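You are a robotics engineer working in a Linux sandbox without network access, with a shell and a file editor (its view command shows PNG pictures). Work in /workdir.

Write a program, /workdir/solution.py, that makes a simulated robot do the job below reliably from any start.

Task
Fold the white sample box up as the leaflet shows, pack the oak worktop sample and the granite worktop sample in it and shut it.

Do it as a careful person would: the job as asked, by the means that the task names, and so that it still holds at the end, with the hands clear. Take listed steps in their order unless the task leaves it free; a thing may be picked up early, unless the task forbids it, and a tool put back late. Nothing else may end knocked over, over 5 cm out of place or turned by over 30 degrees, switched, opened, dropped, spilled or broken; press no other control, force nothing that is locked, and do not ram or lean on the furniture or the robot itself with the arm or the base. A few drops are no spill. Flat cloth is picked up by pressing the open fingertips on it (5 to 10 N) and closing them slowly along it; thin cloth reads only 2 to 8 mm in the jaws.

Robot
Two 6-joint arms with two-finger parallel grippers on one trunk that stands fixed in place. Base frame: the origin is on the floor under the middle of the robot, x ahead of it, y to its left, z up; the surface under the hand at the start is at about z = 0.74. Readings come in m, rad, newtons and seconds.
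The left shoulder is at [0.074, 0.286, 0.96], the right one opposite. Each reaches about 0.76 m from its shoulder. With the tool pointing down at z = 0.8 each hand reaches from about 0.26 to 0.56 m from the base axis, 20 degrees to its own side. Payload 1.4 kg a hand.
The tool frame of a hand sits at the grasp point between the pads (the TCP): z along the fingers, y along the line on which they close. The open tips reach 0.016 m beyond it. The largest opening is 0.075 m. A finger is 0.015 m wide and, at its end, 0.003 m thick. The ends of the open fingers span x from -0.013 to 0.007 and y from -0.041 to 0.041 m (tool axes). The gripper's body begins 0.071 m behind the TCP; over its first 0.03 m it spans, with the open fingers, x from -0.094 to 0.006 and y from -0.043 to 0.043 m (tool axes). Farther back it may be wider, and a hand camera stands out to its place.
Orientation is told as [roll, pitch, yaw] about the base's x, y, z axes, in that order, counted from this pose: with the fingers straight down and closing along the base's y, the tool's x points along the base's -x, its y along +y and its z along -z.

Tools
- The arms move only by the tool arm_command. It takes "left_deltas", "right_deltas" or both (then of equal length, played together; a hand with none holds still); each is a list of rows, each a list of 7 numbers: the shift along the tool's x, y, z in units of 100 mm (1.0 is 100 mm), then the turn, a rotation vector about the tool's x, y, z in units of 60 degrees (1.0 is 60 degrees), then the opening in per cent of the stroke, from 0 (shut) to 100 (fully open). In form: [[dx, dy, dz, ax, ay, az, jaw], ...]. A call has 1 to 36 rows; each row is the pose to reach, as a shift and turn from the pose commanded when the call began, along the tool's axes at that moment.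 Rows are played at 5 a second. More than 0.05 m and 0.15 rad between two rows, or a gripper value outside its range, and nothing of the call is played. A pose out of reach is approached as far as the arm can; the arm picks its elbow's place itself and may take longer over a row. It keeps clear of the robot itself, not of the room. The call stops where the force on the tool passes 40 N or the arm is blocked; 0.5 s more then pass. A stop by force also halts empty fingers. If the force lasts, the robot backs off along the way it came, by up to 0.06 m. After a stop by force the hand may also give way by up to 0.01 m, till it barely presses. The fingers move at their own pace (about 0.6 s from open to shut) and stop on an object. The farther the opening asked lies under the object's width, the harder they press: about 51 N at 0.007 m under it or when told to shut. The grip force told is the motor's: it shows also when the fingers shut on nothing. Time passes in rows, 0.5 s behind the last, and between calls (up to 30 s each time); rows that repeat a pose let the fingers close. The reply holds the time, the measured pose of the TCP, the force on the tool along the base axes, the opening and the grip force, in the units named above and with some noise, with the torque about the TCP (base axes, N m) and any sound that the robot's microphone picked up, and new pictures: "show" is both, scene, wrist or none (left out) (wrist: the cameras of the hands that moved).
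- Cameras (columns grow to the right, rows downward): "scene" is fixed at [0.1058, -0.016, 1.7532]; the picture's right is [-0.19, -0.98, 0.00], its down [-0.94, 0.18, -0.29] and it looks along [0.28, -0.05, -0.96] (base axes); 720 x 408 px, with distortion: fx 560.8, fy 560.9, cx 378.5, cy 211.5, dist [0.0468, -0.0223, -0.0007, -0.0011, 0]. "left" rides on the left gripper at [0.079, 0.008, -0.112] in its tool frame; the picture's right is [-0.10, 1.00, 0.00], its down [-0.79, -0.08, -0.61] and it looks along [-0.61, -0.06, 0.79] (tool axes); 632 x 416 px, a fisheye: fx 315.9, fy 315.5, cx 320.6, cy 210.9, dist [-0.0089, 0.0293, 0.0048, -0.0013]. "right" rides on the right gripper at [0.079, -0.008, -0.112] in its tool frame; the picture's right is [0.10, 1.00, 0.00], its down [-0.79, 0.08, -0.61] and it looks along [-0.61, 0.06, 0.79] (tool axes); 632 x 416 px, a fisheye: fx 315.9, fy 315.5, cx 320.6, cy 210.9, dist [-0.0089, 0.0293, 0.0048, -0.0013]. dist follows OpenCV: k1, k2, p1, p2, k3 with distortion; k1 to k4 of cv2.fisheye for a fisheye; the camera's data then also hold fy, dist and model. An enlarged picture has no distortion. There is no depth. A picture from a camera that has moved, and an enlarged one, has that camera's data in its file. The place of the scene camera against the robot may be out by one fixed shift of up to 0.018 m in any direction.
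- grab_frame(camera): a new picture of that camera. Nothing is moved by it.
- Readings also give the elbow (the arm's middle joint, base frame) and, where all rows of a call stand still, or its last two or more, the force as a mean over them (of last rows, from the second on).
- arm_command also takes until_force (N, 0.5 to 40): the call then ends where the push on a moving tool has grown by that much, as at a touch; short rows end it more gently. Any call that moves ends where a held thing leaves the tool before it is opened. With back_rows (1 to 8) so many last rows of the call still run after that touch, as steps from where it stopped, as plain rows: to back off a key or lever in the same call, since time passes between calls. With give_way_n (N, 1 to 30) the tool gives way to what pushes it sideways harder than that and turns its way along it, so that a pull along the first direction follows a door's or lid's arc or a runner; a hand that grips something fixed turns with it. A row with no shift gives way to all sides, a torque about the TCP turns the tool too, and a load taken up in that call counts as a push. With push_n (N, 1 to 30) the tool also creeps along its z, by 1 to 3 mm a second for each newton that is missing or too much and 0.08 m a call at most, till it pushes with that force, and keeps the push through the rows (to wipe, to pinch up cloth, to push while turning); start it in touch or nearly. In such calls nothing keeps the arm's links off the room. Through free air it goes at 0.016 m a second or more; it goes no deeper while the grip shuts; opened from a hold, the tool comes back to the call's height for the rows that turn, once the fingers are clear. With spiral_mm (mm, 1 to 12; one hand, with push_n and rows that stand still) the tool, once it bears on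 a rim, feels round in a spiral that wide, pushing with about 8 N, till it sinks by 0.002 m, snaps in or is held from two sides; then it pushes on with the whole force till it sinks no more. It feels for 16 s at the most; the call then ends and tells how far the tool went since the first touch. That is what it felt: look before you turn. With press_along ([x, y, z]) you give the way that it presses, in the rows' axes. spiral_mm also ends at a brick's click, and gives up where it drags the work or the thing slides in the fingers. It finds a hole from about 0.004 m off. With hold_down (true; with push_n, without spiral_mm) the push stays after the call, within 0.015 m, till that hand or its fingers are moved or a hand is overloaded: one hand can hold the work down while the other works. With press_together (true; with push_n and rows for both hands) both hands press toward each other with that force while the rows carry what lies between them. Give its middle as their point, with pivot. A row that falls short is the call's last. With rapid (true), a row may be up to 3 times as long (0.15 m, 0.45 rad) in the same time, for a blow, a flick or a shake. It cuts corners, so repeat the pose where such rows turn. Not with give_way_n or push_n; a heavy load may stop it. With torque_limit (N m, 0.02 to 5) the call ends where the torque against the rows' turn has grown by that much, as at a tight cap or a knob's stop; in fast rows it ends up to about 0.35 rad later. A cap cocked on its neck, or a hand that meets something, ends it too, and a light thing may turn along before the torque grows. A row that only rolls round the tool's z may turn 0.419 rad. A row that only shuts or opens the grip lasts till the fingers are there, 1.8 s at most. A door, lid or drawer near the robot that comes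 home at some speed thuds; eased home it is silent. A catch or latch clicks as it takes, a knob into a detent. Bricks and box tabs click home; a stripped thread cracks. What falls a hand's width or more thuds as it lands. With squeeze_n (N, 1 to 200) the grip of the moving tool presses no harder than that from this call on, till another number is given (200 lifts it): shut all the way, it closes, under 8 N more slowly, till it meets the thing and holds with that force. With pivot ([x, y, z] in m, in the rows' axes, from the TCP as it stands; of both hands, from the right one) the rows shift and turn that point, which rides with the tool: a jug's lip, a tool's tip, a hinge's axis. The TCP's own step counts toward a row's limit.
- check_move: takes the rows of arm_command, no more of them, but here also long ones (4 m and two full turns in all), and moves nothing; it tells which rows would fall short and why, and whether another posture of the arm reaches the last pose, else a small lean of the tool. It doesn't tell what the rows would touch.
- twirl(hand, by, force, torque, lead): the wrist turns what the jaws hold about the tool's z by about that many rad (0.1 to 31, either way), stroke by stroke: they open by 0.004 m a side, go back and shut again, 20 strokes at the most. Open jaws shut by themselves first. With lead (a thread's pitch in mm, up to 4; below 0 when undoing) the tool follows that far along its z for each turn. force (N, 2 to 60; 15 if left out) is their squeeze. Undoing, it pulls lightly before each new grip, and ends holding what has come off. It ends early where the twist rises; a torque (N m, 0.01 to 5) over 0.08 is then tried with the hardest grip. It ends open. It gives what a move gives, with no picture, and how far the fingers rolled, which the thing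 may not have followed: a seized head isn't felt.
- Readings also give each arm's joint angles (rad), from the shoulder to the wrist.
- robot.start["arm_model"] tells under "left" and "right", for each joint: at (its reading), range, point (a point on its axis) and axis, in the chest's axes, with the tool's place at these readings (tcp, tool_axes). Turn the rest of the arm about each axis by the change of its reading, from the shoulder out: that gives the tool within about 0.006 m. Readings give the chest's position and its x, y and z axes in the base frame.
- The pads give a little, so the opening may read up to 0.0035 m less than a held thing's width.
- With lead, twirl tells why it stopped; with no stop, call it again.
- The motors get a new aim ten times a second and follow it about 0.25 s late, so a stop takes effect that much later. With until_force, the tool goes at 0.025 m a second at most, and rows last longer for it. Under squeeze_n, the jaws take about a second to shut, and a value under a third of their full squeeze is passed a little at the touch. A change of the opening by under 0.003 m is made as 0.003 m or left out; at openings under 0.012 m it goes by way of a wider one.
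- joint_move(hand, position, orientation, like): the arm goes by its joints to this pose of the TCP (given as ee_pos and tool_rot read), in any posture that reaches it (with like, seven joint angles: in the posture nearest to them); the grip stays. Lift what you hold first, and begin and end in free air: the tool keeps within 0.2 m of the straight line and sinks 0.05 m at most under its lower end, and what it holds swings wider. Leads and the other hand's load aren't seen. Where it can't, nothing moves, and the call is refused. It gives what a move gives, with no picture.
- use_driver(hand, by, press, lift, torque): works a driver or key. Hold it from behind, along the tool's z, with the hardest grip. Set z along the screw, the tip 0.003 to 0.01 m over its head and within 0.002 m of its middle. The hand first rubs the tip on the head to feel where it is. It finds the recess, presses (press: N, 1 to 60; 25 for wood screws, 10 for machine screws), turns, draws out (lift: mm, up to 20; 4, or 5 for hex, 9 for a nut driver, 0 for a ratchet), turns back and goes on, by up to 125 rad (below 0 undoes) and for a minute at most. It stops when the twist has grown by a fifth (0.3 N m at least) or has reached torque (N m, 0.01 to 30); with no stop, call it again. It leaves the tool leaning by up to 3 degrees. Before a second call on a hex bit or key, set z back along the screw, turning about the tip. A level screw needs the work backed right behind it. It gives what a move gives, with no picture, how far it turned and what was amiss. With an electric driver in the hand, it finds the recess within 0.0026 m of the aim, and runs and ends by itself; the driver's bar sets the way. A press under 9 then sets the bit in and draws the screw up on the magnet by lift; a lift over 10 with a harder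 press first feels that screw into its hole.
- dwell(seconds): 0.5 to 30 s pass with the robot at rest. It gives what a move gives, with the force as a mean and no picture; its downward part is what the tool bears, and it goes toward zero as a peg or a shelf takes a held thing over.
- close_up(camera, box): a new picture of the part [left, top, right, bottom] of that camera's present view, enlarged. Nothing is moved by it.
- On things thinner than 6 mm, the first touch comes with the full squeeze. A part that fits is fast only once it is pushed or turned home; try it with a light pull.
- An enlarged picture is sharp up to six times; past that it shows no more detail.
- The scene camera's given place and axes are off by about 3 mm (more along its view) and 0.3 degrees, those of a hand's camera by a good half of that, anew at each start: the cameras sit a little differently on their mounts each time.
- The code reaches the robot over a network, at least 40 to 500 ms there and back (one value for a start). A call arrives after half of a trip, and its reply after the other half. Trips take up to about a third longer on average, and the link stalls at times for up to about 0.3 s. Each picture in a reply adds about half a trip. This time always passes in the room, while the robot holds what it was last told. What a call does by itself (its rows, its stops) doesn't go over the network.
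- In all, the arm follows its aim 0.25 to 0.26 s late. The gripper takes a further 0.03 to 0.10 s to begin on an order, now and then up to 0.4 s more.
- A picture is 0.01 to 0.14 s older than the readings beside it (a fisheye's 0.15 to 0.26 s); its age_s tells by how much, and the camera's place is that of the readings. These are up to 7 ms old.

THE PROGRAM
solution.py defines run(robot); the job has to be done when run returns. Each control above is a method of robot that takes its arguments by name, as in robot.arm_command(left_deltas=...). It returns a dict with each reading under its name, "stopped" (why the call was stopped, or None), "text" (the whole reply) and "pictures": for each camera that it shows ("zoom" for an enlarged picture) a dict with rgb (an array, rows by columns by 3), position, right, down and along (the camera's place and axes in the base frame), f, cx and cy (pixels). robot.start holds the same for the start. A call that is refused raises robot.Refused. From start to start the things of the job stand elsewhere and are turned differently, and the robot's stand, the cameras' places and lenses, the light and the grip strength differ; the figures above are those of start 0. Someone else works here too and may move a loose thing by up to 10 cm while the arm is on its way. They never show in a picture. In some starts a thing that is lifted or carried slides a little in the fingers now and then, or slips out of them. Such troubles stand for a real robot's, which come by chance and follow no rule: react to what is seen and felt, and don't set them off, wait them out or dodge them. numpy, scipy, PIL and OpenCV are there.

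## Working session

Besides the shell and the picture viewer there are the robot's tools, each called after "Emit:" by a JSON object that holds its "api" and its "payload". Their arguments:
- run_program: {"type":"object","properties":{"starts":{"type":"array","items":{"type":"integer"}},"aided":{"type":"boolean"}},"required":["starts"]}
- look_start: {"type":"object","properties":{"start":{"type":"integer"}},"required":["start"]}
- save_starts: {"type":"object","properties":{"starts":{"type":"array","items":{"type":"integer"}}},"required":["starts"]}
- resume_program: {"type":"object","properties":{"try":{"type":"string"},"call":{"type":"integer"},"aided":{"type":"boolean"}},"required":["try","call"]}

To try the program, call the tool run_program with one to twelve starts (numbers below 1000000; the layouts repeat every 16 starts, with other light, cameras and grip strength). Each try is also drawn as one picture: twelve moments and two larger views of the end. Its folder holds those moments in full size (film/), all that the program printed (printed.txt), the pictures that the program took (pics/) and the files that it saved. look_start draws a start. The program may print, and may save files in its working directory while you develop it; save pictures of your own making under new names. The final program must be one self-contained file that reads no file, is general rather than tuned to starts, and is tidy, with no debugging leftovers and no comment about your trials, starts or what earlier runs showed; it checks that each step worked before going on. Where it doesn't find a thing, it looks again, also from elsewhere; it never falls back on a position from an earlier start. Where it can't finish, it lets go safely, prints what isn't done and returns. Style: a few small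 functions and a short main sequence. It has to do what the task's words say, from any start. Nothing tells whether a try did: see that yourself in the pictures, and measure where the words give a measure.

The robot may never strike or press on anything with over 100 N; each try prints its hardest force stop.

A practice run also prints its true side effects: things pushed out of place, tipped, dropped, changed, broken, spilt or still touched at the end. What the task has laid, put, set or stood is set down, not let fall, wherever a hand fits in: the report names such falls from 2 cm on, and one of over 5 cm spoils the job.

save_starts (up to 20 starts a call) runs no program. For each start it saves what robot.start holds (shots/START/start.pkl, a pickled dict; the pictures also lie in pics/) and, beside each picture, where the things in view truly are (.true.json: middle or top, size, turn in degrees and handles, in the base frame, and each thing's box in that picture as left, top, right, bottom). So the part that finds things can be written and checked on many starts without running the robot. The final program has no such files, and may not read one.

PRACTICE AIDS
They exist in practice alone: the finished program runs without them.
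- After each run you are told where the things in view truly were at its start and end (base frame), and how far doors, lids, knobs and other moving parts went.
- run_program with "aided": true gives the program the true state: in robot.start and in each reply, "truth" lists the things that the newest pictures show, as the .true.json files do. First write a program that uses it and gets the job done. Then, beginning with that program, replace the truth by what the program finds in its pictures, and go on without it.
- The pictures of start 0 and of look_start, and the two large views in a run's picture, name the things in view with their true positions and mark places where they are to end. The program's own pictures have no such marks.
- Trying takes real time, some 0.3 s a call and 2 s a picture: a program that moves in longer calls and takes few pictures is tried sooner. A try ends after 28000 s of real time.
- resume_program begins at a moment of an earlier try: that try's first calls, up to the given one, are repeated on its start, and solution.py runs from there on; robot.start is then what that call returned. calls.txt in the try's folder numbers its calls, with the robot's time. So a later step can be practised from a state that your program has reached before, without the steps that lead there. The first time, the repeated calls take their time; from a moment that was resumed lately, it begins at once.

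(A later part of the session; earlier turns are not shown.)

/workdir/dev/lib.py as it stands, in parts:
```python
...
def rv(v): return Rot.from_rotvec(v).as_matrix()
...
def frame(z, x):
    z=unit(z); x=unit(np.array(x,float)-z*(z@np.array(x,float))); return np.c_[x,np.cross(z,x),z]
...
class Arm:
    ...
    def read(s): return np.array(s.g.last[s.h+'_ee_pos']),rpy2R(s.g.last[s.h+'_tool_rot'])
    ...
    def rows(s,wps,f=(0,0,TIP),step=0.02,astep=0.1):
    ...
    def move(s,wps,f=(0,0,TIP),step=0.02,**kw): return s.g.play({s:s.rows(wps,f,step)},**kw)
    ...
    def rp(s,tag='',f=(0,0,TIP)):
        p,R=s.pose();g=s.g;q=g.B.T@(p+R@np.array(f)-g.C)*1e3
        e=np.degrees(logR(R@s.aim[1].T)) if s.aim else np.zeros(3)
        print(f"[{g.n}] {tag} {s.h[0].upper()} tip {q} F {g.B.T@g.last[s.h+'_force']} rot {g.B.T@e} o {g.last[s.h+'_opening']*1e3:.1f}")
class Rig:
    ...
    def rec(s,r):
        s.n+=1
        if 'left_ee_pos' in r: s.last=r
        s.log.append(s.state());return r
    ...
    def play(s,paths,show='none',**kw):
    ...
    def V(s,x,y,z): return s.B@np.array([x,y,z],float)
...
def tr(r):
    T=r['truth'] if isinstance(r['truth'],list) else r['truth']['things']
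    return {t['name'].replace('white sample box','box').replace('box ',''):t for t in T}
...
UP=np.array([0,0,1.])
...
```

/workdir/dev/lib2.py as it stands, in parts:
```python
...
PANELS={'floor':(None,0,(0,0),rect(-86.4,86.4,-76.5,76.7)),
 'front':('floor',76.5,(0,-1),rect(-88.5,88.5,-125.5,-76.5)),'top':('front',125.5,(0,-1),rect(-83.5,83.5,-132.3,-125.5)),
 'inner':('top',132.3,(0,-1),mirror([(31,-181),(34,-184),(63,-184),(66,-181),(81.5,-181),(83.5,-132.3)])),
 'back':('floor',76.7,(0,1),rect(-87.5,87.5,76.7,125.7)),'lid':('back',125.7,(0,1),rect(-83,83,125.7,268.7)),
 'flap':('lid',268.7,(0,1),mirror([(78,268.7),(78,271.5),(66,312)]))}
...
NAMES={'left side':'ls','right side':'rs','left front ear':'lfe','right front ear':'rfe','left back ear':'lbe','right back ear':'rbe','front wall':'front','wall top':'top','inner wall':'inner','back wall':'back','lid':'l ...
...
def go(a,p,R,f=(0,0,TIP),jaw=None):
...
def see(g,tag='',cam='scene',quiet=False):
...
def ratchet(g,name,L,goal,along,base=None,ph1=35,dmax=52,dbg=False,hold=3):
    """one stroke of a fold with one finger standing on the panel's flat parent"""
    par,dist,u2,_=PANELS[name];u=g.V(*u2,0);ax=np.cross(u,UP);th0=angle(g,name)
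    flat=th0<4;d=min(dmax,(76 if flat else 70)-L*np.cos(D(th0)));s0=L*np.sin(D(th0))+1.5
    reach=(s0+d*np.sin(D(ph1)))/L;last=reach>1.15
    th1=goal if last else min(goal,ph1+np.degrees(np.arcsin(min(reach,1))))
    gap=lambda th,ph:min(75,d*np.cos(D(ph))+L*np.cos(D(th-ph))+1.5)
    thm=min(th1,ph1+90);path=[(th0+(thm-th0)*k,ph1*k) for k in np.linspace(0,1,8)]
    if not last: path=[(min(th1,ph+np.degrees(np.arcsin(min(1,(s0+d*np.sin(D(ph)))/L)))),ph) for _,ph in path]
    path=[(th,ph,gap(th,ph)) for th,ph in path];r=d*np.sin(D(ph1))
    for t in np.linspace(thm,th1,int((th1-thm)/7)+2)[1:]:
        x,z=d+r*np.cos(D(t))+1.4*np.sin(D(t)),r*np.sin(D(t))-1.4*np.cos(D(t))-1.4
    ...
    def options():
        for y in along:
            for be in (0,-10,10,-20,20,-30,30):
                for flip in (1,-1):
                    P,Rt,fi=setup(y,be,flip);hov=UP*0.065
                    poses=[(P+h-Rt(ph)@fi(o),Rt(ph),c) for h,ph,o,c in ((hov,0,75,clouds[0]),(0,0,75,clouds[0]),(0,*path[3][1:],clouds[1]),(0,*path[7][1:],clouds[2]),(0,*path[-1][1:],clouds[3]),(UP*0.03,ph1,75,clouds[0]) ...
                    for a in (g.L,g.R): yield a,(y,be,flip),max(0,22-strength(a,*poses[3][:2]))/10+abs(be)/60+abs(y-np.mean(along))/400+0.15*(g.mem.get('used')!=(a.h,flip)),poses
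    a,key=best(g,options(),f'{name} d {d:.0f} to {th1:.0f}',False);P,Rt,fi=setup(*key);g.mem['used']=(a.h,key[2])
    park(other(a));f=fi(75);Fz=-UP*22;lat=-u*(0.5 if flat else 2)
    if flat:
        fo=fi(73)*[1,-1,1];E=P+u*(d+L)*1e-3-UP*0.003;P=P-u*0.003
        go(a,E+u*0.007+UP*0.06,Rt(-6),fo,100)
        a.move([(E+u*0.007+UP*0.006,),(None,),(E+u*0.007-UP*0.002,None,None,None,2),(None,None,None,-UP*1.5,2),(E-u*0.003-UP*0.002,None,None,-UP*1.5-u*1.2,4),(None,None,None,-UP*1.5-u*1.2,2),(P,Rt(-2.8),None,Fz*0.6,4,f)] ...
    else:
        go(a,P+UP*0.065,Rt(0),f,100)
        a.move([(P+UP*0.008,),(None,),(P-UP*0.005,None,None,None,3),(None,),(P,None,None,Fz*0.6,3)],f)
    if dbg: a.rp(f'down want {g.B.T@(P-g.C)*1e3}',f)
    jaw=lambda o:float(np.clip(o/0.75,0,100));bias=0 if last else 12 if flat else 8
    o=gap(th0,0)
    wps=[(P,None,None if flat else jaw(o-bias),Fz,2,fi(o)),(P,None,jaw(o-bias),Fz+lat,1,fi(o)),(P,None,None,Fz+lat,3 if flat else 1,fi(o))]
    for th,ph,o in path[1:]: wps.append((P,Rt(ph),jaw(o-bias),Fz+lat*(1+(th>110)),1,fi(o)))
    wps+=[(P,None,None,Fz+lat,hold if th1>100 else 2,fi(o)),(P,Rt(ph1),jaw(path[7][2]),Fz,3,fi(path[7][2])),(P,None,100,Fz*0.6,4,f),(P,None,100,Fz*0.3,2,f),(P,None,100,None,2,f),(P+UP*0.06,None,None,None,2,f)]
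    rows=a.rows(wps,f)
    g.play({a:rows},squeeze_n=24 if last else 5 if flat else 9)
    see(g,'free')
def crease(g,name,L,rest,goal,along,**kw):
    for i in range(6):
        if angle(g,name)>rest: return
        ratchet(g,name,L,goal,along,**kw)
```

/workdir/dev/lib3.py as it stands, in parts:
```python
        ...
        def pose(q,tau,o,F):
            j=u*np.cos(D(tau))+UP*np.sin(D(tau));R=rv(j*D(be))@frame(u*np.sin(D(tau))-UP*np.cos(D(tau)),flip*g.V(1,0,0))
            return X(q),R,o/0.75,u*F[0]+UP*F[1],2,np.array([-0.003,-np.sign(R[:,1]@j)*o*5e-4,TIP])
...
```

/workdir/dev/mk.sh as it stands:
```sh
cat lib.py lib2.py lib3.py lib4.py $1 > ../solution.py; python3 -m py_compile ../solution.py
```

Emit:
{"api": "resume_program", "payload": {"try": "065_start8", "call": 208, "aided": true}}

```text
start 8: the program ran to its end; ended at 727 s after 87 calls; force stops 1, the hardest at 40 N; side effects: none; picture: runs/066_start8/film.png
truly, at the start (base frame, m): white sample box middle [0.435, -0.031, 0.741], turned 4.0 degrees; oak worktop sample middle [0.518, 0.355, 0.75], turned 154.0 degrees; white sample box inside top [0.435, -0.03, 0.743], turned 4.0 degrees; granite worktop sample middle [0.533, -0.407, 0.75], turned 36.0 degrees; white sample box left lid wing middle [0.321, 0.162, 0.741], turned to 0.0 degrees (shut 90.0, open 0.0); white sample box left front ear middle [0.331, -0.141, 0.741], turned to -0.0 degrees (shut 90.0, open 0.0); white sample box lid middle [0.421, 0.165, 0.741], turned to 0.0 degrees (shut 90.0, open 0.0); white sample box lid flap middle [0.415, 0.257, 0.741], turned to 0.0 degrees (shut 90.0, open 0.0); white sample box inner wall middle [0.446, -0.188, 0.741], turned to 0.0 degrees (shut 90.0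, open 0.0); white sample box wall top middle [0.444, -0.16, 0.741], turned to -0.0 degrees (shut 90.0, open 0.0); white sample box left back ear middle [0.317, 0.061, 0.741], turned to 0.0 degrees (shut 90.0, open 0.0); white sample box back wall middle [0.428, 0.07, 0.741], turned to -0.0 degrees (shut 90.0, open 0.0); white sample box front wall middle [0.442, -0.132, 0.741], turned to -0.0 degrees (shut 90.0, open 0.0); white sample box left side middle [0.324, -0.039, 0.741], turned to 0.0 degrees (shut 90.0, open 0.0); white sample box right lid wing middle [0.521, 0.176, 0.741], turned to 0.0 degrees (shut 90.0, open 0.0); white sample box right back ear middle [0.539, 0.077, 0.741], turned to 0.0 degrees (shut 90.0, open 0.0)
truly, at the end (base frame, m): white sample box middle [0.405, -0.037, 0.742], turned 3.0 degrees; oak worktop sample middle [0.518, 0.355, 0.75], turned 154.0 degrees; white sample box inside top [0.405, -0.035, 0.743], turned 3.0 degrees; granite worktop sample middle [0.533, -0.407, 0.75], turned 36.0 degrees; white sample box lid flap middle [0.39, 0.232, 0.762], turned to 89.7 degrees (shut 90.0, open 0.0); white sample box lid middle [0.394, 0.16, 0.741], turned to 0.0 degrees (shut 90.0, open 0.0); white sample box right lid wing middle [0.479, 0.168, 0.76], turned to 80.8 degrees (shut 90.0, open 0.0); white sample box left lid wing middle [0.293, 0.158, 0.742], turned to 2.5 degrees (shut 90.0, open 0.0); white sample box back wall middle [0.4, 0.064, 0.742], turned to -0.0 degrees (shut 90.0, open 0.0); white sample box right back ear middle [0.46, 0.044, 0.766], turned to 82.0 degrees (shut 90.0, open 0.0); white sample box left back ear middle [0.342, 0.034, 0.766], turned to 87.4 degrees (shut 90.0, open 0.0); white sample box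 right side middle [0.492, -0.032, 0.766], turned to 89.2 degrees (shut 90.0, open 0.0); white sample box left side middle [0.319, -0.042, 0.766], turned to 89.2 degrees (shut 90.0, open 0.0); white sample box wall top middle [0.41, -0.11, 0.791], turned to 89.9 degrees (shut 90.0, open 0.0); white sample box inner wall middle [0.409, -0.106, 0.766], turned to 89.2 degrees (shut 90.0, open 0.0); white sample box front wall middle [0.41, -0.113, 0.766], turned to 89.4 degrees (shut 90.0, open 0.0)
truly, parts that move: white sample box left lid wing turns from 90 (shut) to 0 (open) degrees: 0 at the start, 0 to 2.5 on the way, 2.5 at the end; white sample box left front ear turns from 90 (shut) to 0 (open) degrees: -0 at the start, -0 to -0 on the way, -0 at the end; white sample box lid turns from 90 (shut) to 0 (open) degrees: 0 at the start, -0.1 to 0.1 on the way, 0 at the end; white sample box lid flap turns from 90 (shut) to 0 (open) degrees: 0 at the start, 0 to 89.7 on the way, 89.7 at the end; white sample box inner wall turns from 90 (shut) to 0 (open) degrees: 0 at the start, 0 to 89.2 on the way, 89.2 at the end; white sample box wall top turns from 90 (shut) to 0 (open) degrees: -0 at the start, -0 to 90.1 on the way, 89.9 at the end; white sample box left back ear turns from 90 (shut) to 0 (open) degrees: 0 at the start, -6.5 to 160.7 on the way, 87.4 at the end; white sample box back wall turns from 90 (shut) to 0 (open) degrees: -0 at the start, -0.8 to -0 on the way, -0 at the end
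 plan hold right (1, 0, 35, 180) m 0.38 c 23
 plan rbe left ((130, 117.3), 0, 1) m 0.23 c 19
[217] free moved [ 0.9 -2.   2. ] 1 rbe=82.5
 resync [ 0.  -0.4  2.4 -2.1  1.1  0.2]
 plan lw d 34 to 65 left (213, 10, 1) m 0.25 c 43
[224] free moved [-0.1 -1.   2. ] 0 
 plan lw d 34 to 65 left (213, 10, 1) m 0.25 c 43
STOPPED stopped in row 4 (left hand): the force on the tool passed its limit a
[228] free moved [0. 0. 2.] 0 
 plan lw d 34 to 65 left (213, 10, 1) m 0.25 c 43
[232] free moved [-0.1 -1.   2. ] 0 
 plan lw d 34 to 65 left (213, 10, 1) m 0.25 c 43
[236] free moved [ 0.9 -1.1  2. ] -1 
 plan lw d 34 to 65 left (213, 10, 1) m 0.23 c 43
[240] free moved [0. 0. 2.] 0 lw=2.3
 plan lw d 34 to 68 left (213, 10, 1) m 0.23 c 43
[244] free moved [ 0.9 -1.1  2. ] 0 
 plan rw d 34 to 65 left (226, 0, 1) m 0.25 c 52
[248] free moved [0. 0. 2.] 0 rw=1.7
 plan rw d 34 to 67 left (226, 0, 1) m 0.25 c 52
[252] free moved [-0.9  1.1  2. ] 0 rw=12.8
 plan rw d 29 to 76 left (226, 0, 1) m 0.25 c 52
[256] free moved [0. 0. 2.] 0 rw=8.4
 plan rw d 28 to 70 left (226, 0, 1) m 0.25 c 53
[260] free moved [-0.1 -1.   2. ] 0 rw=34.6
 plan rw d 35 to 125 left (226, 0, 1) m 0.23 c 44
[264] free moved [0. 0. 2.] 0 rw=58.3
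 plan rw d 48 to 155 left (226, 0, 1) m 0.22 c 45
[268] free moved [ 1.  -0.1  2. ] 0 rw=80.8
 plan flap d 33 to 64 left (0, 0, -1) m 0.37 c 21
[272] free moved [0. 0. 2.] 0 flap=2.4
 plan flap d 33 to 66 left (0, 0, -1) m 0.37 c 21
[276] free moved [0.1 1.  2. ] 0 flap=3.5
 plan flap d 33 to 67 left (0, 0, -1) m 0.37 c 21
 resync [-0.1  1.6 -0.7  1.1  0.5 -0.3]
[281] free moved [0.1 1.  1. ] 0 flap=20.8
 plan flap d 30 to 87 left (0, 0, -1) m 0.39 c 19
[285] free moved [0. 0. 1.] 0 flap=39.7
 plan flap d 37 to 168 left (0, 0, -1) m 0.37 c 22
[290] free moved [0.1 1.  1. ] 0 flap=84.8
 plan flap d 52 to 168 left (0, 0, -1) m 0.33 c 30
[295] free moved [0.1 1.  2. ] 0 flap=89.7
```

```bash
cd /workdir; awk '/^def ratchet/,/^def crease/' runs/042_start8/solution.py; ls runs/066_start8/film; sed -n 14,32p runs/066_start8/calls.txt
```

```text
def ratchet(g,name,L,goal,along,base=None,ph1=35,dmax=52,dbg=False,hold=3):
    """one stroke of a fold with one finger standing on the panel's flat parent"""
    par,dist,u2,_=PANELS[name];u=g.V(*u2,0);ax=np.cross(u,UP);th0=angle(g,name)
    d=min(dmax,70-L*np.cos(D(th0)));s0=L*np.sin(D(th0))+1.5
    reach=(s0+d*np.sin(D(ph1)))/L;last=reach>1.15
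    th1=goal if last else min(goal,ph1+np.degrees(np.arcsin(min(reach,1))))
    def gap(th,ph):
        if th-ph<90: return d*np.cos(D(ph))+L*np.cos(D(th-ph))+1.5
        return (1.5+(d-2.5)*np.sin(D(th))+3.3*np.cos(D(th)))/np.sin(D(th-ph))
    thm=min(th1,ph1+90);path=[(th0+(thm-th0)*k,ph1*k) for k in np.linspace(0,1,8)]
    if not last: path=[(min(th1,ph+np.degrees(np.arcsin(min(1,(s0+d*np.sin(D(ph)))/L)))),ph) for _,ph in path]
    path+=[(t,ph1) for t in np.linspace(thm,th1,int((th1-thm)/7)+2)[1:]]
    def setup(y,be,flip):
        Rt=lambda ph:rv(ax*D(ph))@rv(u*D(be))@frame(-UP,flip*ax)
        sy=np.sign(Rt(0)[:,1]@u);fx=-0.003+0.008*np.clip(-Rt(0)[2,0]*8,-1,1)
        return g.C+u*(dist-d)*1e-3+g.V(*np.abs(u2[::-1]),0)*y*1e-3+UP*0.003,Rt,lambda o:np.array([fx,-sy*(o*5e-4+0.001),TIP])
    clouds=[cloud(g,**bend(name,t)) for t in (th0,path[3][0],thm,th1)]
    def options():
        for y in along:
            for be in (0,-10,10,-20,20,-30,30):
                for flip in (1,-1):
                    P,Rt,fi=setup(y,be,flip);hov=UP*(s0+12)*1e-3
                    poses=[(P+h-Rt(ph)@fi(o),Rt(ph),c) for h,ph,o,c in ((hov,0,75,clouds[0]),(0,0,75,clouds[0]),(0,path[3][1],gap(*path[3]),clouds[1]),(0,ph1,gap(thm,ph1),clouds[2]),(0,ph1,gap(th1,ph1),clouds[3]),(UP*0.03,ph1,75,clouds[0]))]
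                    for a in (g.L,g.R): yield a,(y,be,flip),max(0,22-strength(a,*poses[3][:2]))/10+abs(be)/60+abs(y-np.mean(along))/400+0.15*(g.mem.get('used')!=(a.h,flip)),poses
    a,key=best(g,options(),f'{name} d {d:.0f} to {th1:.0f}');P,Rt,fi=setup(*key);g.mem['used']=(a.h,key[2])
    park(other(a));f=fi(75);ph0=-3.8 if th0<8 else 0;Fz=-UP*22;lat=-u*2
    go(a,P+UP*(s0+15)*1e-3,Rt(ph0),f,100)
    a.move([(P+UP*0.008,),(None,),(P-UP*0.005,None,None,None,3),(None,),(P,None,None,Fz*0.6,3)],f)
    if dbg: a.rp('down',f)
    jaw=lambda o:float(np.clip(o/0.75,0,100));bias=0 if last else 8
    o=gap(th0,0)
    wps=[(P,None,jaw(o-bias),Fz,2,fi(o)),(P,None,None,Fz+lat,2,fi(o))]
    for th,ph in path[1:]:
        o=gap(th,ph);wps.append((P,Rt(ph),jaw(max(o-bias,gap(goal,ph))),Fz+lat*(1+(th>110)),1,fi(o)))
    wps+=[(P,None,None,Fz+lat,hold if th1>100 else 2,fi(o)),(P,None,100,Fz*0.6,4,f),(P,None,100,Fz*0.3,2,f),(P,None,100,None,2,f),(P+UP*0.04,None,None,None,2,f)]
    rows=a.rows(wps,f)
    g.play({a:rows},squeeze_n=24 if last else 12)
    see(g,'free')
def crease(g,name,L,rest,goal,along,**kw):
00_397s.png
01_436s.png
02_471s.png
03_503s.png
04_530s.png
05_559s.png
06_605s.png
07_630s.png
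08_659s.png
09_687s.png
10_713s.png
11_727s.png
14 11.5 s joint_move
15 12.4 s arm_command
16 12.5 s grab_frame
17 13.8 s joint_move
18 14.6 s arm_command
19 14.8 s grab_frame
20 16.2 s joint_move
21 17.0 s arm_command
22 17.2 s grab_frame
23 18.7 s joint_move
24 20.2 s joint_move
25 21.1 s arm_command
26 21.2 s grab_frame
27 22.6 s joint_move
28 23.4 s arm_command
29 23.6 s grab_frame
30 24.8 s joint_move
31 25.6 s arm_command
32 25.8 s grab_frame
```

```bash
cd /workdir/dev; python3 - <<'E'
s=open('lib2.py').read()
s=s.replace("dbg=False,hold=3):","dbg=False,hold=3,ph0=-6,sq=14,fb=8,fl=2):")
s=s.replace("lat=-u*(0.5 if flat else 2)","lat=-u*(fl if flat else 2)")
s=s.replace("(P,Rt(-2.8),None,Fz*0.6,4,f)],fo)","(P,Rt(ph0),None,Fz*0.6,4,f)],fo)")
s=s.replace("12 if flat else 8","fb if flat else 8").replace("5 if flat else 9","sq if flat else 9")
s=s.replace("""    rows=a.rows(wps,f)
    g.play({a:rows},squeeze_n=24 if last else sq if flat else 9)""","""    for w in ((wps[:3],wps[3:6],wps[6:10],wps[10:]) if dbg else (wps,)):
        g.play({a:a.rows(w,f)},squeeze_n=24 if last else sq if flat else 9);f=w[-1][5]
        if dbg: a.rp('',f);see(g,cam=a.h,quiet=True)""")
open('lib2.py','w').write(s)
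E
cat > g1.py <<'E'
FROM=('066_start8',220)
def main(g,W,V,L,R):
    ratchet(g,'lw',42,155,(213,200,226),dbg=True)
    ratchet(g,'rw',42,155,(213,200,226),dbg=True)
    ratchet(g,'flap',43,168,(0,-20,20),dbg=True)
E
sh mk.sh g1.py; sed -n 217,224p ../runs/066_start8/calls.txt
```

```text
217 470.6 s grab_frame
218 473.2 s arm_command
219 478.1 s arm_command
220 478.9 s joint_move
221 483.1 s arm_command
222 487.3 s arm_command
223 494.2 s arm_command
224 494.3 s grab_frame
```

Emit:
{"api": "resume_program", "payload": {"try": "066_start8", "call": 220, "aided": true}}

```text
start 8: the program ran to its end; ended at 540 s after 34 calls; force stops 0; side effects: none; picture: runs/067_start8/film.png
truly, at the start (base frame, m): white sample box middle [0.435, -0.031, 0.741], turned 4.0 degrees; oak worktop sample middle [0.518, 0.355, 0.75], turned 154.0 degrees; white sample box inside top [0.435, -0.03, 0.743], turned 4.0 degrees; granite worktop sample middle [0.533, -0.407, 0.75], turned 36.0 degrees; white sample box left lid wing middle [0.321, 0.162, 0.741], turned to 0.0 degrees (shut 90.0, open 0.0); white sample box left front ear middle [0.331, -0.141, 0.741], turned to -0.0 degrees (shut 90.0, open 0.0); white sample box lid middle [0.421, 0.165, 0.741], turned to 0.0 degrees (shut 90.0, open 0.0); white sample box lid flap middle [0.415, 0.257, 0.741], turned to 0.0 degrees (shut 90.0, open 0.0); white sample box inner wall middle [0.446, -0.188, 0.741], turned to 0.0 degrees (shut 90.0, open 0.0); white sample box wall top middle [0.444, -0.16, 0.741], turned to -0.0 degrees (shut 90.0, open 0.0); white sample box left back ear middle [0.317, 0.061, 0.741], turned to 0.0 degrees (shut 90.0, open 0.0); white sample box back wall middle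 [0.428, 0.07, 0.741], turned to -0.0 degrees (shut 90.0, open 0.0); white sample box front wall middle [0.442, -0.132, 0.741], turned to -0.0 degrees (shut 90.0, open 0.0); white sample box left side middle [0.324, -0.039, 0.741], turned to 0.0 degrees (shut 90.0, open 0.0); white sample box right lid wing middle [0.521, 0.176, 0.741], turned to 0.0 degrees (shut 90.0, open 0.0); white sample box right back ear middle [0.539, 0.077, 0.741], turned to 0.0 degrees (shut 90.0, open 0.0)
truly, at the end (base frame, m): white sample box middle [0.389, -0.034, 0.742], turned 6.0 degrees; oak worktop sample middle [0.518, 0.355, 0.75], turned 154.0 degrees; white sample box inside top [0.389, -0.033, 0.743], turned 6.0 degrees; granite worktop sample middle [0.533, -0.407, 0.75], turned 36.0 degrees; white sample box lid flap middle [0.361, 0.253, 0.742], turned to 0.9 degrees (shut 90.0, open 0.0); white sample box lid middle [0.37, 0.162, 0.741], turned to 0.0 degrees (shut 90.0, open 0.0); white sample box left lid wing middle [0.269, 0.155, 0.742], turned to 0.8 degrees (shut 90.0, open 0.0); white sample box right lid wing middle [0.47, 0.175, 0.742], turned to 0.6 degrees (shut 90.0, open 0.0); white sample box back wall middle [0.379, 0.066, 0.742], turned to -0.0 degrees (shut 90.0, open 0.0); white sample box right back ear middle [0.441, 0.048, 0.766], turned to 82.3 degrees (shut 90.0, open 0.0); white sample box left back ear middle [0.323, 0.034, 0.766], turned to 87.8 degrees (shut 90.0, open 0.0); white sample box left side middle [0.303, -0.043, 0.766], turned to 89.2 degrees (shut 90.0, open 0.0); white sample box right side middle [0.476, -0.026, 0.766], turned to 89.2 degrees (shut 90.0, open 0.0); white sample box wall top middle [0.397, -0.108, 0.791],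 turned to 90.0 degrees (shut 90.0, open 0.0); white sample box inner wall middle [0.396, -0.104, 0.766], turned to 89.1 degrees (shut 90.0, open 0.0); white sample box front wall middle [0.397, -0.111, 0.766], turned to 89.4 degrees (shut 90.0, open 0.0)
truly, parts that move: white sample box left lid wing turns from 90 (shut) to 0 (open) degrees: 0 at the start, 0 to 0.8 on the way, 0.8 at the end; white sample box left front ear turns from 90 (shut) to 0 (open) degrees: -0 at the start, -0 to -0 on the way, -0 at the end; white sample box lid turns from 90 (shut) to 0 (open) degrees: 0 at the start, -0.1 to 0.1 on the way, 0 at the end; white sample box lid flap turns from 90 (shut) to 0 (open) degrees: 0 at the start, 0 to 0.9 on the way, 0.9 at the end; white sample box inner wall turns from 90 (shut) to 0 (open) degrees: 0 at the start, 0 to 89.1 on the way, 89.1 at the end; white sample box wall top turns from 90 (shut) to 0 (open) degrees: -0 at the start, -0 to 90.1 on the way, 90 at the end; white sample box left back ear turns from 90 (shut) to 0 (open) degrees: 0 at the start, 0 to 88 on the way, 87.8 at the end; white sample box back wall turns from 90 (shut) to 0 (open) degrees: -0 at the start, -0.8 to -0 on the way, -0 at the end
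 plan lw d 34 to 65 left (213, 10, 1) m 0.25 c 43
[222] down want [-45.1 213.    3. ] L tip [-54.5 214.2   0.5] F [-4.1 -1.9 17.8] rot [ 0.5  2.  -0.6] o 74.9
[223]  L tip [-55.  214.8  -0.1] F [-5.4 -0.5 26. ] rot [ 0.8  2.2 -0.6] o 74.6
[224]  moved [0. 0. 2.] 0 
[225]  L tip [-49.8 214.1  -0. ] F [-5.8  0.1 21.4] rot [ 0.4  0.8 -0.3] o 67.5
[226]  moved [0. 0. 2.] 0 
[227]  L tip [-49.2 213.9  -0.5] F [-6.8  0.5 21.4] rot [ 0.7  0.9 -0.6] o 59.1
[228]  moved [0. 0. 2.] 0 
[229]  L tip [-45.5 210.   62. ] F [-1.9  1.  -1.9] rot [-0.4  0.1  0.1] o 75.0
[230]  moved [0. 0. 2.] 0 
[231] free moved [0. 0. 2.] 0 
 plan rw d 34 to 65 left (226, 0, 1) m 0.24 c 52
[233] down want [ 45.1 226.    3. ] L tip [ 54.7 224.8   3. ] F [-3.6 -0.4 15.8] rot [ 0.1 -2.3 -0.2] o 74.5
[234]  L tip [ 57.3 226.9  -0.1] F [-2.3  0.5 23.5] rot [ 0.5 -3.3 -0.6] o 67.2
[235]  moved [0. 0. 2.] 0 
[236]  L tip [ 51.9 227.6  -3. ] F [ 4.5 -0.6 16.5] rot [ 1.  -1.8 -0.2] o 66.9
[237]  moved [0. 0. 2.] 0 
STOPPED stopped in row 4 (left hand): the arm was blocked (hand on something o
[238]  L tip [ 52.9 226.9   0.7] F [-0.6  0.2  0.8] rot [0. 0. 0.] o 59.6
[239]  moved [-6.9  1.5  2. ] 1 
[240]  L tip [ 39.2 229.9  59.2] F [-0.3 -0.5 -2.5] rot [1.5 2.3 0. ] o 74.5
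[241]  moved [-13.8   4.    2. ] 2 
[242] free moved [-13.8   4.    2. ] 2 
 plan flap d 33 to 64 left (0, 0, -1) m 0.41 c 69
 resync [-0.5  0.6 -0.6  2.5  1.6 -0.2]
[245] down want [  0.  232.7   3. ] L tip [  1.9 237.9   3.1] F [ 0.9 -3.  16.9] rot [ 2.8 -0.6  0. ] o 74.1
[246]  L tip [  1.4 241.2   0.4] F [-1.1 -3.3 25.1] rot [ 4.4 -0.9 -0.3] o 67.9
[247]  moved [0. 0. 2.] 0 
[248]  L tip [  0.9 236.7   0. ] F [-0.9  4.  20.5] rot [ 1.1 -0.5 -0.3] o 67.1
[249]  moved [0. 0. 2.] 0 
[250]  L tip [  0.7 234.9  -0.3] F [-2.5  4.2 21. ] rot [ 0.6 -0.3 -0. ] o 58.7
[251]  moved [ 1.  -0.1  2. ] 0 
[252]  L tip [  1.7 235.   62.5] F [ 2.4 -1.2 -2.7] rot [ 0.4  0.  -0.6] o 75.0
[253]  moved [0. 0. 2.] 0 
[254] free moved [0. 0. 2.] 0
```

```bash
cd /workdir/dev; python3 - <<'E'
s=open('lib2.py').read()
s=s.replace("ph0=-6,sq=14,fb=8,fl=2","ph0=-3.5,sq=13,fb=9,fl=2.5").replace("(76 if flat else 70)","70")
i=s.index("    if flat:\n        fo=");j=s.index("    if dbg: a.rp(f'down want")
s=s[:i]+"""    go(a,P+UP*0.065,Rt(ph0*flat),f,100)
    a.move([(P+UP*0.008,),(None,),(P-UP*0.005,None,None,None,3),(None,),(P,None,None,Fz*0.6,3)],f)
"""+s[j:]
s=s.replace("(P,None,None if flat else jaw(o-bias),Fz,2,fi(o)),(P,None,jaw(o-bias),Fz+lat,1,fi(o)),(P,None,None,Fz+lat,3 if flat else 1,fi(o))","(P,None,None,Fz,2),(P,None,jaw(o-bias),Fz+lat,1,fi(o)),(P,None,None,Fz+lat,3 if flat else 1,fi(o))")
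s=s.replace("(wps[:3],wps[3:6],wps[6:10],wps[10:]) if dbg else","(wps[:3],wps[3:6],wps[6:10],wps[10:]) if dbg>1 else").replace("if dbg: a.rp('',f)","if dbg>1: a.rp('',f)")
s=s.replace("flat=th0<4;","flat=th0<6;")
open('lib2.py','w').write(s)
E
cat > g1.py <<'E'
FROM=('066_start8',220)
def main(g,W,V,L,R):
    crease(g,'lw',42,84,155,(213,200,226),dbg=1)
    crease(g,'rw',42,84,155,(213,200,226))
    crease(g,'flap',43,90,168,(0,-20,20))
E
sh mk.sh g1.py
```

```text
(no output)
```

Emit:
{"api": "resume_program", "payload": {"try": "066_start8", "call": 220, "aided": true}}

```text
start 8: the program ran to its end; ended at 692 s after 66 calls; force stops 0; side effects: none; picture: runs/068_start8/film.png
truly, at the start (base frame, m): white sample box middle [0.435, -0.031, 0.741], turned 4.0 degrees; oak worktop sample middle [0.518, 0.355, 0.75], turned 154.0 degrees; white sample box inside top [0.435, -0.03, 0.743], turned 4.0 degrees; granite worktop sample middle [0.533, -0.407, 0.75], turned 36.0 degrees; white sample box left lid wing middle [0.321, 0.162, 0.741], turned to 0.0 degrees (shut 90.0, open 0.0); white sample box left front ear middle [0.331, -0.141, 0.741], turned to -0.0 degrees (shut 90.0, open 0.0); white sample box lid middle [0.421, 0.165, 0.741], turned to 0.0 degrees (shut 90.0, open 0.0); white sample box lid flap middle [0.415, 0.257, 0.741], turned to 0.0 degrees (shut 90.0, open 0.0); white sample box inner wall middle [0.446, -0.188, 0.741], turned to 0.0 degrees (shut 90.0, open 0.0); white sample box wall top middle [0.444, -0.16, 0.741], turned to -0.0 degrees (shut 90.0, open 0.0); white sample box left back ear middle [0.317, 0.061, 0.741], turned to 0.0 degrees (shut 90.0, open 0.0); white sample box back wall middle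 [0.428, 0.07, 0.741], turned to -0.0 degrees (shut 90.0, open 0.0); white sample box front wall middle [0.442, -0.132, 0.741], turned to -0.0 degrees (shut 90.0, open 0.0); white sample box left side middle [0.324, -0.039, 0.741], turned to 0.0 degrees (shut 90.0, open 0.0); white sample box right lid wing middle [0.521, 0.176, 0.741], turned to 0.0 degrees (shut 90.0, open 0.0); white sample box right back ear middle [0.539, 0.077, 0.741], turned to 0.0 degrees (shut 90.0, open 0.0)
truly, at the end (base frame, m): white sample box middle [0.406, -0.035, 0.742], turned 4.0 degrees; oak worktop sample middle [0.518, 0.355, 0.75], turned 154.0 degrees; white sample box inside top [0.405, -0.033, 0.743], turned 4.0 degrees; granite worktop sample middle [0.533, -0.407, 0.75], turned 36.0 degrees; white sample box lid flap middle [0.387, 0.233, 0.762], turned to 90.7 degrees (shut 90.0, open 0.0); white sample box lid middle [0.392, 0.162, 0.741], turned to 0.0 degrees (shut 90.0, open 0.0); white sample box right lid wing middle [0.485, 0.171, 0.756], turned to 50.1 degrees (shut 90.0, open 0.0); white sample box left lid wing middle [0.291, 0.158, 0.742], turned to 0.4 degrees (shut 90.0, open 0.0); white sample box back wall middle [0.398, 0.066, 0.742], turned to -0.0 degrees (shut 90.0, open 0.0); white sample box right back ear middle [0.46, 0.046, 0.766], turned to 82.0 degrees (shut 90.0, open 0.0); white sample box left back ear middle [0.341, 0.035, 0.766], turned to 87.5 degrees (shut 90.0, open 0.0); white sample box left side middle [0.319, -0.041, 0.766], turned to 89.2 degrees (shut 90.0, open 0.0); white sample box right side middle [0.492, -0.029, 0.766], turned to 89.2 degrees (shut 90.0, open 0.0); white sample box wall top middle [0.411, -0.108, 0.791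], turned to 90.0 degrees (shut 90.0, open 0.0); white sample box inner wall middle [0.41, -0.105, 0.766], turned to 89.2 degrees (shut 90.0, open 0.0); white sample box front wall middle [0.411, -0.112, 0.766], turned to 89.4 degrees (shut 90.0, open 0.0)
truly, parts that move: white sample box left lid wing turns from 90 (shut) to 0 (open) degrees: 0 at the start, 0 to 0.4 on the way, 0.4 at the end; white sample box left front ear turns from 90 (shut) to 0 (open) degrees: -0 at the start, -0 to 89.6 on the way, 89.6 at the end; white sample box lid turns from 90 (shut) to 0 (open) degrees: 0 at the start, 0 to 0.1 on the way, 0 at the end; white sample box lid flap turns from 90 (shut) to 0 (open) degrees: 0 at the start, 0 to 90.7 on the way, 90.7 at the end; white sample box inner wall turns from 90 (shut) to 0 (open) degrees: 0 at the start, 0 to 89.2 on the way, 89.2 at the end; white sample box wall top turns from 90 (shut) to 0 (open) degrees: -0 at the start, -0 to 90.1 on the way, 90 at the end; white sample box left back ear turns from 90 (shut) to 0 (open) degrees: 0 at the start, 0 to 87.9 on the way, 87.5 at the end; white sample box back wall turns from 90 (shut) to 0 (open) degrees: -0 at the start, -0.2 to -0 on the way, -0 at the end
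 plan lw d 28 to 60 left (213, 10, 1) m 0.27 c 44
[222] down want [-54.1 213.    3. ] L tip [-58.4 216.2   1. ] F [-1.5 -0.3 10.3] rot [ 0.7  0.7 -0.1] o 74.9
[224] free moved [-1.   0.1  2. ] 0 
 plan lw d 28 to 60 left (213, 10, 1) m 0.27 c 44
[226] down want [-54.1 213.    3. ] L tip [-59.2 214.9   1. ] F [-1.2  1.4 11. ] rot [0.6 0.6 0.2] o 74.8
[228] free moved [0. 0. 2.] 0 
 plan lw d 28 to 60 left (213, 10, 1) m 0.27 c 44
[230] down want [-54.1 213.    3. ] L tip [-58.8 214.    1.1] F [0.4 0.3 9.7] rot [0.3 0.8 0.2] o 74.8
[232] free moved [0. 0. 2.] 0 
 plan lw d 28 to 60 left (213, 10, 1) m 0.27 c 44
[234] down want [-54.1 213.    3. ] L tip [-59.  214.2   1.2] F [-0.9  0.8 11.1] rot [0.2 0.7 0.1] o 74.9
[236] free moved [0. 0. 2.] 0 
 plan lw d 28 to 60 left (213, 10, 1) m 0.27 c 44
[238] down want [-54.1 213.    3. ] L tip [-58.5 214.4   1. ] F [ 0.5  0.5 10.1] rot [ 0.5  0.7 -0. ] o 75.0
[240] free moved [0. 0. 2.] 0 
 plan lw d 28 to 60 left (213, 10, 1) m 0.27 c 44
[242] down want [-54.1 213.    3. ] L tip [-58.4 214.6   1.1] F [ 0.8 -0.2 10.2] rot [ 0.5  0.6 -0. ] o 74.5
[244] free moved [-1.   0.1  2. ] 0 
 plan rw d 28 to 60 left (226, 0, 1) m 0.24 c 55
[248] free moved [ 1.  -0.1  2. ] 0 
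 plan rw d 28 to 60 left (226, 0, 1) m 0.24 c 55
[252] free moved [ 2.  -0.1  2. ] 0 rw=2.6
 plan rw d 28 to 63 left (226, 0, 1) m 0.24 c 55
[256] free moved [0. 0. 2.] 0 
 plan rw d 28 to 63 left (226, 0, 1) m 0.24 c 55
[260] free moved [0. 0. 2.] 0 
 plan rw d 28 to 64 left (226, 0, 1) m 0.24 c 55
[264] free moved [ 1.  -0.1  2. ] 0 rw=27.3
 plan rw d 33 to 105 left (226, 0, 1) m 0.23 c 44
[268] free moved [0. 0. 2.] 0 rw=50.2
 plan flap d 27 to 59 left (0, 0, -1) m 0.40 c 26
[272] free moved [0. 0. 2.] 0 flap=28.3
 plan flap d 32 to 105 left (0, 0, -1) m 0.38 c 26
[276] free moved [0. 0. 1.] 0 flap=53.4
 plan flap d 44 to 168 left (0, 0, -1) m 0.35 c 30
[281] free moved [0.1 1.  2. ] 0 flap=86.0
 plan flap d 52 to 168 left (0, 0, -1) m 0.33 c 34
[286] free moved [1.1 0.9 2. ] 0 flap=90.7
```

```bash
cd /workdir/dev; cat > g1.py <<'E'
FROM=('066_start8',220)
def trial(g,a,name,L,y,be,flip,sq,bias,ph0,fl,pr=22,n=3):
    par,dist,u2,_=PANELS[name];u=g.V(*u2,0);ax=np.cross(u,UP);d=70-L
    Rt=lambda ph:rv(ax*D(ph))@rv(u*D(be))@frame(-UP,flip*ax)
    sy=np.sign(Rt(0)[:,1]@u);fx=-0.003+0.008*np.clip(-Rt(0)[2,0]*8,-1,1)
    P=g.C+u*(dist-d)*1e-3+g.V(*np.abs(u2[::-1]),0)*y*1e-3+UP*0.003;fi=lambda o:np.array([fx,-sy*(o*5e-4+0.001),TIP]);f=fi(75)
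    if np.linalg.norm(a.pose()[0]-P)>0.08: go(a,P+UP*0.04,Rt(ph0),f,100)
    Fz=-UP*pr;lat=-u*fl;o=d+L+1.5
    a.move([(P+UP*0.008,Rt(ph0),100,None,3),(None,),(P-UP*0.005,None,None,None,3),(None,),(P,None,None,Fz*0.6,3)],f)
    def st():
        p,R=a.pose();o=g.last[a.h+'_opening']*1e3;return f"{(p+R@fi(o)-g.C)@u*1e3-dist:.0f}/{(p+R@(fi(o-2)*[1,-1,1])-g.C)@u*1e3-dist-L:.0f}"
    s=st()
    r=a.move([(P,None,None,Fz,2),(P,None,(o-bias)/0.75,Fz+lat,1,fi(o)),(P,None,None,Fz+lat,n),(P,Rt(6),None,Fz+lat,3),(P,None,None,Fz+lat*0.5)],f,squeeze_n=sq)
    s+=' > '+st();T=tr(g.rec(g.r.grab_frame(camera=a.h)))
    print(name,dict(be=be,sq=sq,b=bias,p=ph0,l=fl),s,f"g{r[a.h+'_grasp_force']:.0f}",[t['now'] for k,t in T.items() if NAMES.get(k)==name],r['stopped'] and 'STOP')
    a.move([(P,Rt(0),100,Fz*0.5,3,f),(P,None,100,None,2,f),(P+UP*0.02,)],fi(o),squeeze_n=200)
def main(g,W,V,L,R):
    for name,y in (('lw',213),('rw',226)):
        for be,sq,bias,ph0,fl in ((0,9,18,-3.5,2),(0,7,18,-3,2),(0,13,16,-3.5,3),(0,9,18,-5,2),(0,9,18,-2,2),(10,9,18,-3.5,2),(-10,9,18,-3.5,2),(10,13,16,-3.5,3)):
            try: trial(g,L,name,42,y,be,1,sq,bias,ph0,fl)
            except ValueError: print('unreach');L.aim=None
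        see(g)
E
sh mk.sh g1.py
```

```text
(no output)
```

Emit:
{"api": "resume_program", "payload": {"try": "066_start8", "call": 220, "aided": true}}

```text
start 8: the program ran to its end; ended at 618 s after 68 calls; force stops 0; side effects: none; picture: runs/069_start8/film.png
truly, at the start (base frame, m): white sample box middle [0.435, -0.031, 0.741], turned 4.0 degrees; oak worktop sample middle [0.518, 0.355, 0.75], turned 154.0 degrees; white sample box inside top [0.435, -0.03, 0.743], turned 4.0 degrees; granite worktop sample middle [0.533, -0.407, 0.75], turned 36.0 degrees; white sample box left lid wing middle [0.321, 0.162, 0.741], turned to 0.0 degrees (shut 90.0, open 0.0); white sample box left front ear middle [0.331, -0.141, 0.741], turned to -0.0 degrees (shut 90.0, open 0.0); white sample box lid middle [0.421, 0.165, 0.741], turned to 0.0 degrees (shut 90.0, open 0.0); white sample box lid flap middle [0.415, 0.257, 0.741], turned to 0.0 degrees (shut 90.0, open 0.0); white sample box inner wall middle [0.446, -0.188, 0.741], turned to 0.0 degrees (shut 90.0, open 0.0); white sample box wall top middle [0.444, -0.16, 0.741], turned to -0.0 degrees (shut 90.0, open 0.0); white sample box left back ear middle [0.317, 0.061, 0.741], turned to 0.0 degrees (shut 90.0, open 0.0); white sample box back wall middle [0.428, 0.07, 0.741], turned to -0.0 degrees (shut 90.0, open 0.0); white sample box front wall middle [0.442, -0.132, 0.741], turned to -0.0 degrees (shut 90.0, open 0.0); white sample box left side middle [0.324, -0.039, 0.741], turned to 0.0 degrees (shut 90.0, open 0.0); white sample box right lid wing middle [0.521, 0.176, 0.741], turned to 0.0 degrees (shut 90.0, open 0.0); white sample box right back ear middle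 [0.539, 0.077, 0.741], turned to 0.0 degrees (shut 90.0, open 0.0)
truly, at the end (base frame, m): white sample box middle [0.406, -0.038, 0.742], turned 5.0 degrees; oak worktop sample middle [0.518, 0.355, 0.75], turned 154.0 degrees; white sample box inside top [0.406, -0.037, 0.743], turned 5.0 degrees; granite worktop sample middle [0.533, -0.407, 0.75], turned 36.0 degrees; white sample box right lid wing middle [0.49, 0.17, 0.742], turned to 0.5 degrees (shut 90.0, open 0.0); white sample box lid middle [0.389, 0.158, 0.741], turned to 0.0 degrees (shut 90.0, open 0.0); white sample box lid flap middle [0.382, 0.249, 0.742], turned to 0.4 degrees (shut 90.0, open 0.0); white sample box right back ear middle [0.459, 0.043, 0.766], turned to 82.2 degrees (shut 90.0, open 0.0); white sample box back wall middle [0.398, 0.063, 0.742], turned to -0.0 degrees (shut 90.0, open 0.0); white sample box left lid wing middle [0.289, 0.153, 0.742], turned to 0.6 degrees (shut 90.0, open 0.0); white sample box left back ear middle [0.341, 0.031, 0.766], turned to 87.7 degrees (shut 90.0, open 0.0); white sample box right side middle [0.493, -0.031, 0.766], turned to 89.2 degrees (shut 90.0, open 0.0); white sample box left side middle [0.32, -0.046, 0.766], turned to 89.2 degrees (shut 90.0, open 0.0); leaflet middle [0.683, -0.026, 0.873], turned -88.0 degrees; white sample box inner wall middle [0.412, -0.108, 0.766], turned to 89.2 degrees (shut 90.0, open 0.0); white sample box wall top middle [0.412, -0.111, 0.791], turned to 90.0 degrees (shut 90.0, open 0.0)
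truly, parts that move: white sample box left lid wing turns from 90 (shut) to 0 (open) degrees: 0 at the start, 0 to 14.3 on the way, 0.6 at the end; white sample box left front ear turns from 90 (shut) to 0 (open) degrees: -0 at the start, -0 to 89.6 on the way, 89.6 at the end; white sample box lid turns from 90 (shut) to 0 (open) degrees: 0 at the start, 0 to 0.1 on the way, 0 at the end; white sample box lid flap turns from 90 (shut) to 0 (open) degrees: 0 at the start, 0 to 0.4 on the way, 0.4 at the end; white sample box inner wall turns from 90 (shut) to 0 (open) degrees: 0 at the start, 0 to 89.2 on the way, 89.2 at the end; white sample box wall top turns from 90 (shut) to 0 (open) degrees: -0 at the start, -0 to 90.1 on the way, 90 at the end; white sample box left back ear turns from 90 (shut) to 0 (open) degrees: 0 at the start, 0 to 87.9 on the way, 87.7 at the end; white sample box back wall turns from 90 (shut) to 0 (open) degrees: -0 at the start, -0.2 to -0 on the way, -0 at the end
lw {'be': 0, 'sq': 9, 'b': 18, 'p': -3.5, 'l': 2} -24/10 > -23/-9 g0 [0.4] None
lw {'be': 0, 'sq': 7, 'b': 18, 'p': -3, 'l': 2} -23/10 > -23/-12 g0 [0.4] None
lw {'be': 0, 'sq': 13, 'b': 16, 'p': -3.5, 'l': 3} -24/10 > -23/-9 g0 [0.4] None
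lw {'be': 0, 'sq': 9, 'b': 18, 'p': -5, 'l': 2} -24/10 > -24/-8 g0 [0.4] None
lw {'be': 0, 'sq': 9, 'b': 18, 'p': -2, 'l': 2} -24/10 > -24/2 g10 [13.1] None
lw {'be': 10, 'sq': 9, 'b': 18, 'p': -3.5, 'l': 2} -23/11 > -23/-11 g0 [0.5] None
lw {'be': -10, 'sq': 9, 'b': 18, 'p': -3.5, 'l': 2} -25/9 > -23/-12 g0 [0.9] None
lw {'be': 10, 'sq': 13, 'b': 16, 'p': -3.5, 'l': 3} -24/10 > -25/4 g13 [14.3] None
[254]  moved [-3.1 -0.8  2. ] 0 
rw {'be': 0, 'sq': 9, 'b': 18, 'p': -3.5, 'l': 2} -28/5 > -23/-6 g10 [14.0] None
rw {'be': 0, 'sq': 7, 'b': 18, 'p': -3, 'l': 2} -29/5 > -27/-5 g6 [14.0] None
rw {'be': 0, 'sq': 13, 'b': 16, 'p': -3.5, 'l': 3} -29/5 > -27/-6 g11 [14.6] None
rw {'be': 0, 'sq': 9, 'b': 18, 'p': -5, 'l': 2} -28/5 > -19/-7 g0 [0.2] None
rw {'be': 0, 'sq': 9, 'b': 18, 'p': -2, 'l': 2} -30/3 > -30/-3 g8 [14.3] None
rw {'be': 10, 'sq': 9, 'b': 18, 'p': -3.5, 'l': 2} -26/7 > -20/-6 g12 [11.2] None
rw {'be': -10, 'sq': 9, 'b': 18, 'p': -3.5, 'l': 2} -29/5 > -23/-11 g0 [0.8] None
rw {'be': 10, 'sq': 13, 'b': 16, 'p': -3.5, 'l': 3} -26/7 > -23/-3 g11 [15.2] None
[288]  moved [ 6.  -0.4  2. ] 1
```

```bash
cd /workdir/dev; python3 - <<'E'
s=open('lib2.py').read()
s=s.replace("ph0=-3.5,sq=13,fb=9,fl=2.5","ph0=-3.5,sq=9,fb=15,fl=2.5")
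s=s.replace("(P,None,None,Fz+lat,3 if flat else 1,fi(o))]","(P,Rt(0.5*flat),None,Fz+lat,8 if flat else 1,fi(o))]")
open('lib2.py','w').write(s)
E
cat > g1.py <<'E'
FROM=('066_start8',220)
def main(g,W,V,L,R):
    crease(g,'lw',42,84,155,(213,200,226))
    crease(g,'rw',42,84,155,(213,200,226))
    crease(g,'flap',43,90,168,(0,-20,20))
E
sh mk.sh g1.py
```

```text
(no output)
```

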